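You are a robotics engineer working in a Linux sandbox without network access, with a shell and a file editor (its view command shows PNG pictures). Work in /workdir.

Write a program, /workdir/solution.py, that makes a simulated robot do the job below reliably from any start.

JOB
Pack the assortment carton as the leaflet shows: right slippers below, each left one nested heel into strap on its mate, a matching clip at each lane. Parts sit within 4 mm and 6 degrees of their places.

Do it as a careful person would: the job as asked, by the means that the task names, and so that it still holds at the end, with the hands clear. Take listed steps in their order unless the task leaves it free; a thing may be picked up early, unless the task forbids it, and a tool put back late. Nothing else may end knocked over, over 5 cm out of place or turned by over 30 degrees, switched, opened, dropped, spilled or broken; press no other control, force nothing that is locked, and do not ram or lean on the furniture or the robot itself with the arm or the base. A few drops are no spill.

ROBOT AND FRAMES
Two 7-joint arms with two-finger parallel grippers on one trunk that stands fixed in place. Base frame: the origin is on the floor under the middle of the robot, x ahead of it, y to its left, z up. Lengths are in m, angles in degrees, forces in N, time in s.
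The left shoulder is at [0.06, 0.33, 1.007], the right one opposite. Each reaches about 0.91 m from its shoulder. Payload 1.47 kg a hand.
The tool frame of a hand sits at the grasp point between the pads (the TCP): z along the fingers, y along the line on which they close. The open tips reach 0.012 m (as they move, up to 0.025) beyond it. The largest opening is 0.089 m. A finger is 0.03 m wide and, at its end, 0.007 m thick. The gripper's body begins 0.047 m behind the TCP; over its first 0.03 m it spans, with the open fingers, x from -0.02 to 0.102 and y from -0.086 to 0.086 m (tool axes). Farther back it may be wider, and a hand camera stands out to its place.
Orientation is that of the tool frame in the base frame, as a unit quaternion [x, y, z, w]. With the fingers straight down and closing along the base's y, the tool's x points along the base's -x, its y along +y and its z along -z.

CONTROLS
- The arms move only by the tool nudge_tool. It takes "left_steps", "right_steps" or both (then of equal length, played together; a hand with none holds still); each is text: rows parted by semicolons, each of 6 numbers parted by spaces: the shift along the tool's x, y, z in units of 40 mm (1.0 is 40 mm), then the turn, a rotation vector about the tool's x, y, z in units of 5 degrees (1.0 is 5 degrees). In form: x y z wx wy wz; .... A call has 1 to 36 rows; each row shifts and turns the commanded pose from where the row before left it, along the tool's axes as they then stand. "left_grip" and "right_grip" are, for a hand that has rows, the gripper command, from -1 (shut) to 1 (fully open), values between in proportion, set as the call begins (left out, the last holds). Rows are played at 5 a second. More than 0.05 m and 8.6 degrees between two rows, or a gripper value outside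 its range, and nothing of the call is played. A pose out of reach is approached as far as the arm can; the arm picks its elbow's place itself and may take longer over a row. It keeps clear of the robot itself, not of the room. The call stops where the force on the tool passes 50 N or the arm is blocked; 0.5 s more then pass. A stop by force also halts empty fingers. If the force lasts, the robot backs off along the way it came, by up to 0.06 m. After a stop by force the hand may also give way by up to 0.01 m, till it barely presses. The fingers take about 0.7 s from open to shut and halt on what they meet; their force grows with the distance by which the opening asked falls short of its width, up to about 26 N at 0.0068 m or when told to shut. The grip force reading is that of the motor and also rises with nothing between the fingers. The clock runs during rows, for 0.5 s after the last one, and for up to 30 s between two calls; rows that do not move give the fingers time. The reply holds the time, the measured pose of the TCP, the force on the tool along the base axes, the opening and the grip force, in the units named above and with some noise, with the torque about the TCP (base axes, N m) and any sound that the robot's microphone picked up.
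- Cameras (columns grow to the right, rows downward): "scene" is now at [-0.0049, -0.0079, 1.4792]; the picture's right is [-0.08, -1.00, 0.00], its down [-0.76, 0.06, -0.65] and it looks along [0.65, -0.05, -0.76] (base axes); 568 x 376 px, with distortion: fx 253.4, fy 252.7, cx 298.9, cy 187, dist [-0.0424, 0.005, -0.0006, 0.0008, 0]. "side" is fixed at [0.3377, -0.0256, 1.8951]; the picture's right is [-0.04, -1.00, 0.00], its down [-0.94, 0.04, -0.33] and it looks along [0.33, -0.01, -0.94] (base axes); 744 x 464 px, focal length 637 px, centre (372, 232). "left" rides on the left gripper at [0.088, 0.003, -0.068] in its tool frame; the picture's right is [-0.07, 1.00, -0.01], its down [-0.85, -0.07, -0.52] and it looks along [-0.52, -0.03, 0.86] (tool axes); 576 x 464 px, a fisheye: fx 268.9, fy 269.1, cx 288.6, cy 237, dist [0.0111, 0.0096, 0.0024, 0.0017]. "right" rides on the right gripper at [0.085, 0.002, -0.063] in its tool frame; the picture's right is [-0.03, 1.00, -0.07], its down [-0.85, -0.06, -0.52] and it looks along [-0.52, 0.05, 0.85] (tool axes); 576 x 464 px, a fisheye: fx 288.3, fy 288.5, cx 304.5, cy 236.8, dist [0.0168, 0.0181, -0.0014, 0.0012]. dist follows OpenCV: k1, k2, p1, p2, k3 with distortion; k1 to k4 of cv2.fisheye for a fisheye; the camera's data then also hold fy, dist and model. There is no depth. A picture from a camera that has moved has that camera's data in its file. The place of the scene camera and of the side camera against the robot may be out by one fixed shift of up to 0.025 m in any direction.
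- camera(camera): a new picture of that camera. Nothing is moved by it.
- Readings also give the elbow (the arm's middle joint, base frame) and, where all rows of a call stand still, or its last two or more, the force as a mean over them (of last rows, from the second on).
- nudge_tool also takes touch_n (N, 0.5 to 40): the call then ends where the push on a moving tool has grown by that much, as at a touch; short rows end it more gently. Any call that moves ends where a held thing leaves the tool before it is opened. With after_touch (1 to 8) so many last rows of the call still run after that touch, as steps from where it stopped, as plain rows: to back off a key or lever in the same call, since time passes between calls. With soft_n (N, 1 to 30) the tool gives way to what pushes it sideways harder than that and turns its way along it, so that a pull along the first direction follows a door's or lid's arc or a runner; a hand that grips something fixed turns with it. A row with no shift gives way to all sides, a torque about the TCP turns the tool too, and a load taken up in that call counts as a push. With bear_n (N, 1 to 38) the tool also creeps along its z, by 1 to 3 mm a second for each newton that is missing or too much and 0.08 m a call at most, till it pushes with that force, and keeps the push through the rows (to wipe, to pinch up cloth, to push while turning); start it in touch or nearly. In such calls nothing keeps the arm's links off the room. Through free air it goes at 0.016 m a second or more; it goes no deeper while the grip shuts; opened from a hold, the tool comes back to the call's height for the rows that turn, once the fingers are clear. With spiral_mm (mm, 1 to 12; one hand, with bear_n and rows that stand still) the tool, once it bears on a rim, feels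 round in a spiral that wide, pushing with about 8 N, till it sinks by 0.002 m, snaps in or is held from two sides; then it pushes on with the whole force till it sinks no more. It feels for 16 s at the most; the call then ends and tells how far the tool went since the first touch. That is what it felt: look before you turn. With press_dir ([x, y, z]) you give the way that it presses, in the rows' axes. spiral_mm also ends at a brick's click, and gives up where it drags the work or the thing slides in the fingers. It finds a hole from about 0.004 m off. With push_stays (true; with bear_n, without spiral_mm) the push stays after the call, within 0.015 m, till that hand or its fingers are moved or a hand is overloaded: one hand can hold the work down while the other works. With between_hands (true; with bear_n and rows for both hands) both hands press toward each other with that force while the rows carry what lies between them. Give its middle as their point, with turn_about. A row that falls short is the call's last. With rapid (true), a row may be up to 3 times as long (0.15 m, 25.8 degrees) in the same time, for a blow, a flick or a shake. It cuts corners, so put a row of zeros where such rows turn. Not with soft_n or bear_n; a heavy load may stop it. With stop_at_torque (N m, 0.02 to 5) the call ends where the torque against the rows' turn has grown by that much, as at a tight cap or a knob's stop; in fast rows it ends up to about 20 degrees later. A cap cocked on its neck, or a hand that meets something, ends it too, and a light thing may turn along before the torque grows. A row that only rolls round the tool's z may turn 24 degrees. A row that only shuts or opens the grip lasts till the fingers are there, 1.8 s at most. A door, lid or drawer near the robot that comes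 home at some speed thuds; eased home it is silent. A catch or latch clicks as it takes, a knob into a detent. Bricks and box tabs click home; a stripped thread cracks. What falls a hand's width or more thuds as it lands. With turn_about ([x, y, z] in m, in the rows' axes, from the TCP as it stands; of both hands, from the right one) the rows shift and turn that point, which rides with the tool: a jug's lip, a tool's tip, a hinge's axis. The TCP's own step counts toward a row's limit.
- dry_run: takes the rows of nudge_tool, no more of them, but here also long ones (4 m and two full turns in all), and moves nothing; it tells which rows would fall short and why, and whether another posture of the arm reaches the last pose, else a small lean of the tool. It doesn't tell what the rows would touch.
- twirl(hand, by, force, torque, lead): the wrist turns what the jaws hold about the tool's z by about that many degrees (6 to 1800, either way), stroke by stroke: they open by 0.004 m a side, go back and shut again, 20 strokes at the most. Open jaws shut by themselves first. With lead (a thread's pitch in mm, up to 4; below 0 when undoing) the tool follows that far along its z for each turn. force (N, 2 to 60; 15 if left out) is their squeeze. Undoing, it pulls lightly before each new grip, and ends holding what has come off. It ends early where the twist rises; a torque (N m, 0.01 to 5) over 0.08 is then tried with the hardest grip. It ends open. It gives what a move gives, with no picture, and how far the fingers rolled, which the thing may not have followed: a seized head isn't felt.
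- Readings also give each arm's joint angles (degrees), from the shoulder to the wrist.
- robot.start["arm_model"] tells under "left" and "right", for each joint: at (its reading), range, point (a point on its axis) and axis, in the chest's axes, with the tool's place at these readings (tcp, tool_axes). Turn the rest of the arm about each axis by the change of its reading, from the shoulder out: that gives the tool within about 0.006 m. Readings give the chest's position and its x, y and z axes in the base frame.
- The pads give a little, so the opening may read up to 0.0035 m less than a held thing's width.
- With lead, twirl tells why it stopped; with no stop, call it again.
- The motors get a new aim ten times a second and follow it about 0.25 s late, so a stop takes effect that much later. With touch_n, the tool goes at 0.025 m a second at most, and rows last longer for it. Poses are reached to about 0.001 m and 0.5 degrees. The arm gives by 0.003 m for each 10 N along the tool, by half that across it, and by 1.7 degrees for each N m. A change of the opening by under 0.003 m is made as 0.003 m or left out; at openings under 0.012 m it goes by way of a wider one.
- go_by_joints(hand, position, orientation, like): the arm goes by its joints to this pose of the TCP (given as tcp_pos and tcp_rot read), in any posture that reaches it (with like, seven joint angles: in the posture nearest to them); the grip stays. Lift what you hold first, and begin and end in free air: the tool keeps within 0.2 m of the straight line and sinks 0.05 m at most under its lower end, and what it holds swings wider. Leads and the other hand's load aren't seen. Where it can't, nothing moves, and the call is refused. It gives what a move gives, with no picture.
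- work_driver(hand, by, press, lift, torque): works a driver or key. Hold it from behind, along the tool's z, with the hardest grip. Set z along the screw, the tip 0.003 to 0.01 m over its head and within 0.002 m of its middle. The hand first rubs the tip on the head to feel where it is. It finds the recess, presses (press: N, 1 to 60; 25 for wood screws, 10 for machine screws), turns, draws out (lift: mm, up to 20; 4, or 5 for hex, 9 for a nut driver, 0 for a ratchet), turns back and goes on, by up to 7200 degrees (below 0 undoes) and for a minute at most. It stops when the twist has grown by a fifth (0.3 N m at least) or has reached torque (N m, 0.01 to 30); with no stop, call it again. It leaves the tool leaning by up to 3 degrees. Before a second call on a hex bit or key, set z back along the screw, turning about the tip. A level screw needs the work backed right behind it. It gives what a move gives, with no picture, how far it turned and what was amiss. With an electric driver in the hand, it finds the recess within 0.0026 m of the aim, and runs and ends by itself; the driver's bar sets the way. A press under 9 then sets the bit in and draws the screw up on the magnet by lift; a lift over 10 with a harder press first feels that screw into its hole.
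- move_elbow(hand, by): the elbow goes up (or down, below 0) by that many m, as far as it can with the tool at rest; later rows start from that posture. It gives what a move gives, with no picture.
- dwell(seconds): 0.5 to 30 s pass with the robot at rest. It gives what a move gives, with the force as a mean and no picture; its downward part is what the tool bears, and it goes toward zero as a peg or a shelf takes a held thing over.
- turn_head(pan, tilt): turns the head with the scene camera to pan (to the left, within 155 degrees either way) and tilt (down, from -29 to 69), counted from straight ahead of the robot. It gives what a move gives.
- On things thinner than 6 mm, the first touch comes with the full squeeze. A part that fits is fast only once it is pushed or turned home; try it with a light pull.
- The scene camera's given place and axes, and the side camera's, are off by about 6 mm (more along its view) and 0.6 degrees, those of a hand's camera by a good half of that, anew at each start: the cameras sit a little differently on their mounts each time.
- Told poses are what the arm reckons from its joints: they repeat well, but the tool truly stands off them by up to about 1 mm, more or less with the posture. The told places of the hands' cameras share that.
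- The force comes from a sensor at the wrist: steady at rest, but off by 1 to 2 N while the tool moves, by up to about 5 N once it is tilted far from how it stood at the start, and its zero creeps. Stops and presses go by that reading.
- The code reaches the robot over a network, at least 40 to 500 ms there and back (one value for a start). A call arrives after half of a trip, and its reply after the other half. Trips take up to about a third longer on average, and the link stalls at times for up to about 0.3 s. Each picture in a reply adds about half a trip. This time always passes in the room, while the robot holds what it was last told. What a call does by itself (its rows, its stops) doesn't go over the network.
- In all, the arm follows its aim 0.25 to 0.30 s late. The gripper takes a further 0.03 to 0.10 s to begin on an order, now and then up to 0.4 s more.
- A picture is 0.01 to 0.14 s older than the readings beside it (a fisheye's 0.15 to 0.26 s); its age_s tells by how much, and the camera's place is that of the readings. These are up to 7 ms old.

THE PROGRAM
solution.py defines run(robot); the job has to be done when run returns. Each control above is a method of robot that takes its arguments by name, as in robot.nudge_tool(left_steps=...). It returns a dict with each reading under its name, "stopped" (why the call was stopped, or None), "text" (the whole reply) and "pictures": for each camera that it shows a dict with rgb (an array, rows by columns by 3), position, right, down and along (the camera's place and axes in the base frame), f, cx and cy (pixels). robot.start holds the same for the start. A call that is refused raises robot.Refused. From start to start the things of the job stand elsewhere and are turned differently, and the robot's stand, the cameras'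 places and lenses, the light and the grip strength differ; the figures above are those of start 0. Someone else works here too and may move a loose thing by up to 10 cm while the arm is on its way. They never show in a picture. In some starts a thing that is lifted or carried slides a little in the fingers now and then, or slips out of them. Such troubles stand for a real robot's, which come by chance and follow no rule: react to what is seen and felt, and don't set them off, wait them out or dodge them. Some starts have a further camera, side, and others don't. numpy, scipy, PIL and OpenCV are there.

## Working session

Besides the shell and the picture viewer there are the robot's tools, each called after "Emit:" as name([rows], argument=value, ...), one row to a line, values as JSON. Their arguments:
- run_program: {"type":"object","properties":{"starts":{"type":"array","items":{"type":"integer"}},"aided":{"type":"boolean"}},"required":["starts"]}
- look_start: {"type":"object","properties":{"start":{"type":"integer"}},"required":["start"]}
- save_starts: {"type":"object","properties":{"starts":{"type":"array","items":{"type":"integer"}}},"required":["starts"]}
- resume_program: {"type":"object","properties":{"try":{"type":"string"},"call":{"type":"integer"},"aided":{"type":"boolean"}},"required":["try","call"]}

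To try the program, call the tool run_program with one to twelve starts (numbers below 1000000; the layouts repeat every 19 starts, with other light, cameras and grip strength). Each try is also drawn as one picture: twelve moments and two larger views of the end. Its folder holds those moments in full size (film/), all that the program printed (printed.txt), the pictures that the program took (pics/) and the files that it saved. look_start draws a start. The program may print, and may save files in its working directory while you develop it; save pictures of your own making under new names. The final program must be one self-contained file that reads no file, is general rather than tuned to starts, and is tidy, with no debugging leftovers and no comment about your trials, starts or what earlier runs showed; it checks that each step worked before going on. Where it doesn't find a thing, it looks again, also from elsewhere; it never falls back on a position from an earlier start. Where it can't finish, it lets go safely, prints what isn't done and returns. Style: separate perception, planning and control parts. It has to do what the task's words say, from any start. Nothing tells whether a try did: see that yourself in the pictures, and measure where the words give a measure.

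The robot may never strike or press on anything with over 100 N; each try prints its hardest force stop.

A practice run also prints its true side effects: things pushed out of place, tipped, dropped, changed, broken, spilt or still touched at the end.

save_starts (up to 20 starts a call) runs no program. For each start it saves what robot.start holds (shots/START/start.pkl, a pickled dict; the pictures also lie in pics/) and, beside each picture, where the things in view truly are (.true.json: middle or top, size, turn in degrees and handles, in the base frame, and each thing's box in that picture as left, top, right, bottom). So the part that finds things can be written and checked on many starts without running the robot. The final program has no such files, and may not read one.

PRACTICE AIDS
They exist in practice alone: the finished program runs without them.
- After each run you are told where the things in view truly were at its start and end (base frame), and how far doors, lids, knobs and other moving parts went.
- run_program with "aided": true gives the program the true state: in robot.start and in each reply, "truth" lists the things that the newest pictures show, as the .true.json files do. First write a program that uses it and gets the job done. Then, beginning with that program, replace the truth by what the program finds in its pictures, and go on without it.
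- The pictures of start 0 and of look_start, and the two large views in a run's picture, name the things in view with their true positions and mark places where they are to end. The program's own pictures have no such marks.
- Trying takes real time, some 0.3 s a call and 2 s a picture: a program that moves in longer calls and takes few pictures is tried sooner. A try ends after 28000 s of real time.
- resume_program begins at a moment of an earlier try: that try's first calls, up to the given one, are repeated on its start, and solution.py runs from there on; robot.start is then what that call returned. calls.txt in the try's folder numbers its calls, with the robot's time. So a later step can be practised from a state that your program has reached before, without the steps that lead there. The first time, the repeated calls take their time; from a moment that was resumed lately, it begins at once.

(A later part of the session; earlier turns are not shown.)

```bash
cd /workdir && ./sm 022 && cat dev/ex7.py
```

```text
# 100 769|1830 FAIL 5.61 real 1550s slides 0 | 34  MISS; 231 R1 fingers did not find p; 496 L3 part slipped out of fi | BAD right-blue d4.6 a0.9; left-blue d22.4 a21.2 (2)
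# 101 1030|2879 FAIL 105.25 real 2445s slides 0 | 284 R3 fingers did not find p; 291 R3 no hand can take part++; 350 L1 fingers did not find p; 351 L1 MISS; 568 L2 part slipped out of fi; 804 L4 fingers did not find p; 805 L4 MISS | BAD right-blue d405.3 a87.8; left-pink d12.2 a20.0; left-green d23.6 a20.2 (5)
# 102 671|1486 FAIL 112.18 real 1314s slides 1 | 507 L4 TEXT++; 510 L4 slipper met on its way; 545 C1 part slipped out of fi; 584 C1 no hand can take part | BAD right-pink d6.3 a2.4; clip-pink d448.7 a100.9 (2)
# 103 194|487 FAIL 132.62 real 451s slides 0 | 61 FEP fingers met on their w+++; 85 NEP fingers met on their w+++ | BAD piece d231.1 a92.7; piece d225.4 a87.3; divider d282.4 a9.7 (13)
# 104 189|501 FAIL 143.21 real 460s slides 1 | 120 RD no hand can take part+++; 120 MD no hand can take part+++; 120 LD no hand can take part+++; 132 C1 MISS | BAD divider d273.4 a5.2; divider d205.1 a5.2; divider d140.8 a5.2 (11)
# 105 663|1534 FAIL 23.32 real 1343s slides 0 | 230 R2 fingers did not find p; 324 R3 part slipped out of fi; 470 L2 part is not where it s; 528 L4 part slipped out of fi; 653 C4 part slipped out of fi; 662 C4 no hand can take part++ | BAD clip-white d93.3 a1.5 (1)
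# 106 566|1239 FAIL 1.12 real 1152s slides 0 | 297 R3 part is not where it s; 544 C3 MISS | BAD right-pink d4.5 a0.8 (1)
# 107 637|1328 FAIL 122.89 real 1261s slides 3 | 246 MD MISS; 300 R1 part slipped out of fi; 301 R1 MISS; 344 R1 part met on its way do; 500 R3 part slipped out of fi+; 571 R4 part is not where it s; 614 L2 part met on its way do+ | BAD divider d48.0 a90.0; right-pink d431.6 a77.3; right-green d6.3 a3.3 (13)
# 108 449|951 FAIL 284.03 real 923s slides 0 | 182 R1 part slipped out of fi+; 216 R2 fingers did not find p; 275 R3 MISS; 394 L3 part slipped out of fi+; 424 L4 part slipped out of fi; 446 L4 part met on its way do | BAD piece d319.8 a152.5; piece d222.6 a27.6; divider d295.4 a27.6 (17)
# 109 634|1372 OK 0.92 real 1236s slides 1 | 140 RD MISS 
# 110 546|1282 OK 0.65 real 1103s slides 0 | 344 L1 fingers did not find p; 437 L4 MISS; 515 C4 fingers met on their w++ 
# 111 714|1668 FAIL 103.09 real 1555s slides 2 | 208 R2 fingers did not find p; 290 R3 part slipped out of fi; 565 L2 part slipped out of fi; 645 C2 MISS; 673 C4 part slipped out of fi; 711 C4 fingers met on their w | BAD right-blue d110.0 a66.0; left-blue d412.4 a87.0; clip-white d91.8 a88.7 (3)
def run(robot):
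    robot=Spy(robot); P=Packer(robot); rng=np.random.default_rng(1)
    for a in P.arms: a.unwind()
    V=dict(A=(10,2.5,43.5,0),B=(10,-1,43.5,0),C=(10,-1,40.5,0),D=(18,-1,42,0),F=(3,-1,42,0),G=(10,-1,46.5,0),L=(12,-1,42,30),H=(14,1,63,0),K=(14,1,63,30),W=(0,1,52,0))
    keys=list(V); k=0; t0=time.time()
    for arm in P.arms[::-1]*2:
        arm.fly(arm.viewpoint(vec(640,400*arm.sign-40,750),330,0,(25,0)),930,WIDE); v=arm.look()
        L=sorted([t for t in v.truth if 'slipper' in t['name'] and t['centre'][0]<0.73],key=lambda t:abs(t['centre'][0]-.62))
        for first in L:
            t=first; s=max(t['size'])/0.154; home=None
            while k<70:
                if t is None or t['tilt']>3: break
                part=Thing(RIGHT_SLIPPER if 'right' in t['name'] else LEFT_SLIPPER,Pose(vec(*t['centre'])*1e3,yaw=t['yaw'])@Pose((0,1.2,-23*s)),s); home=home or part.pose
                key=keys[k%len(keys)]; pitch,depth,hold,lean=V[key]; heading=0 if abs(wrap(part.pose.yaw))<90 else 180
                g=strap_grasp(part,heading,lean,pitch).local.shifted(Z*(depth-2.5)); entry=62*s; touch=53*s
                if key in 'HK':
                    g=at_tips(vec(cos(heading)*11*min(1,lean/25),39*s-2,depth+15*sin(lean)+49*sin(pitch)),g.R,76); entry=86; touch=75*s
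                if key=='W':
                    g=at_tips(vec(0,12,depth),hand_rotation(90 if abs(arm.reach.twist(part.pose@Pose(R=hand_rotation(90))))<90 else -90),56); entry=72*s; touch=62*s
                hand=part.pose@g; way=unit(Z-hand.R[:,1]*hand.R[2,1])
                try:
                    arm.fly(hand.shifted(way*55),850,entry); v=arm.look(); t=next((u for u in v.truth if u['name']==first['name']),None)
                    if t is None or t['tilt']>3: note('R lost',t and t['tilt']); break
                    part.pose=Pose(vec(*t['centre'])*1e3,yaw=t['yaw'])@Pose((0,1.2,-23*s))
                    if np.linalg.norm((part.pose@g).p-hand.p)>6: continue
                    hand=part.pose@g; k+=1
                    short=arm.feel(hand,4)
                    if short>4: note('R blocked',key); P.withdraw(arm); continue
                    arm._play([arm.pose]*4,touch); arm._play([arm.pose]*6,hold*s); W=['%.1f/%.1f'%(arm.opening/s,arm.squeeze)]
                    local=arm.pose.inverse@part.pose; up=(home@g).shifted(Z*62)
                    arm.go(hand.shifted(Z*62),step=10); W.append('%.1f'%arm.squeeze)
                    if arm.squeeze>0.8:
                        arm.go(up.shifted(Y*40),up.shifted(-Y*25).turned(Z*20),up.shifted(Z*20),up.shifted(Y*40).turned(-Z*20),up,step=20,swing=6); W.append('%.1f'%arm.squeeze)
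                        arm.feel(up.shifted(-Z*45),4)
                    else: W.append('0')
                    v=arm.look(); t=next((u for u in v.truth if u['name']==first['name']),None); held=part.moved(v.hand@local)
                    note('R',key,*W,'%.1f/%.1f'%(arm.opening/s,arm.squeeze),t and ((vec(*t['centre'])*1e3-held.at(0,-1.2,23))@held.pose.R).round(1).tolist(),t and t['tilt'])
                    if arm.squeeze>0.8:
                        arm.feel(home@g,4); arm._play([arm.pose]*2,touch-3)
                        t=dict(first)
                    arm._play([arm.pose]*3,entry); P.withdraw(arm,55)
                except Trouble as e: note('R trouble',e); arm._play([arm.pose]*3,entry); break
        arm.fly(arm.rest,930)
        if k>=70: break
```

View /workdir/start0/pics/000_side.png

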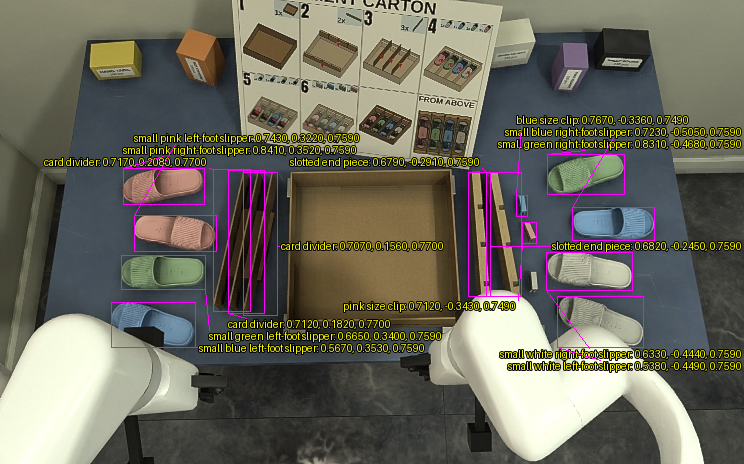

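```bash
cd /workdir && mkdir -p old && cp -r src old/src_v1 && cat ed.py dev/thaw.py && cat dev/fake.py
```

```text
import glob
def sub(old, new, count=1):
    hits = [p for p in sorted(glob.glob('/workdir/src/*.py')) + ['/workdir/dev/spy.py', '/workdir/dev/thaw.py'] if old in open(p).read()]
    assert len(hits) == 1, (hits, old[:80])
    s = open(hits[0]).read(); assert count == 0 or s.count(old) == count, (s.count(old), old[:80])
    open(hits[0], 'w').write(s.replace(old, new))
def between(start, end, new):
    """replaces from `start` up to (not including) `end`"""
    hits = [p for p in sorted(glob.glob('/workdir/src/*.py')) + ['/workdir/dev/spy.py'] if start in open(p).read()]
    assert len(hits) == 1, (hits, start[:80])
    s = open(hits[0]).read(); assert s.count(start) == 1, start; a = s.index(start); b = s.index(end, a + len(start)) if end else len(s)
    open(hits[0], 'w').write(s[:a] + new + s[b:])
def test(P):
    P.pack_all()
def run(robot):
    robot = Spy(robot); P = Packer(robot)
    b = P.bench = Bench(thaw_thing(SNAP['carton'])); b.parts = [thaw_thing(f) for f in SNAP['parts']]; b.lane_tints = SNAP['tints']
    p, R, lo, hi = SNAP['leaflet']; b.leaflet = Box(Pose(p, R), lo, hi)
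    for a in P.arms:
        mp, mR, ep, eR, a.cast = SNAP['arms'][a.side]; a.mount, a.mount_error = Pose(mp, mR), Pose(ep, eR)
    try: test(P)
    except Trouble as t: note('STOPPED', t)
    verdict(P)
from data import *
class A:
    def __init__(s,sign): s.sign=sign; s.reach=Reach(sign); s.side='left' if sign>0 else 'right'
ARMS=[A(-1),A(1)]
def fake(n):
    T=things(n); e=[t for t in T if 'piece' in t['name']]; d=[t for t in T if 'divider' in t['name']]
    s=max(e[0]['size'])/0.290; table=e[0]['centre'][2]*1e3-23*s
    y=500*(max(t['centre'][1] for t in e)+min(t['centre'][1] for t in d))
    b=Bench(Thing(CARTON,Pose((698,y,table)),s)); b.leaflet=Box(Pose((940,y-150,table+66),np.c_[vec(0,-1,0),vec(.55,0,.835),vec(-.835,0,.55)]),(-390,-75,-12),(68,270,2))
    for t in T:
        for shape,k in KEYS.items():
            if k in t['name']:
                p=Thing(shape,Pose(vec(*t['centre'])*1e3-Z*shape.size[2]*s/2,yaw=t['yaw']),s,1); p.lane=next((i for i,c in enumerate(COL) if c in t['name']),None); b.parts.append(p)
    return b
if __name__=='__main__':
  for n in map(int,sys.argv[1:]):
    b=fake(n); out=[]; done=[]
    for place in packing_list():
        c=[p for p in b.parts if place.takes(p) and p not in done]
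        if not c: continue
        part=min(c,key=lambda p:place.error(b,p)[0]); done.append(part)
        if part.shape in SLIPPERS or part.shape is CLIP:
            for k in range(4):
                carry=next(iter(direct_carries(b,ARMS,part,place) or (staging_carries(b,ARMS,part,place) if part.shape in SLIPPERS else [])),None)
                if carry or part.shape is CLIP: break
                d=drags(b,ARMS[b.area_of(part)>0],part)
                if not d: break
                d=d[0]; g=b.carton.pose@d.goal; out.append('drag %s l%d e%d c%d %s %d'%(name(part),d.grasp.lean,d.grasp.entry,d.cost,(g.p-part.pose.p)[:2].round(),wrap(g.yaw-part.pose.yaw))); part.pose=g
            if carry and carry.goal.p[2]>56: out.append('s')
            if not carry: out.append('NONE %s%s y%d'%(name(part),part.pose.p[:2].round(),part.pose.yaw))
            elif carry.grasp.lean>=45 or carry.cost>70: out.append('%s l%d c%d'%(name(part),carry.grasp.lean,carry.cost))
        part.pose=place.pose(b)
    print(n,'%.3f'%b.scale,*out,sep=' | ')
```

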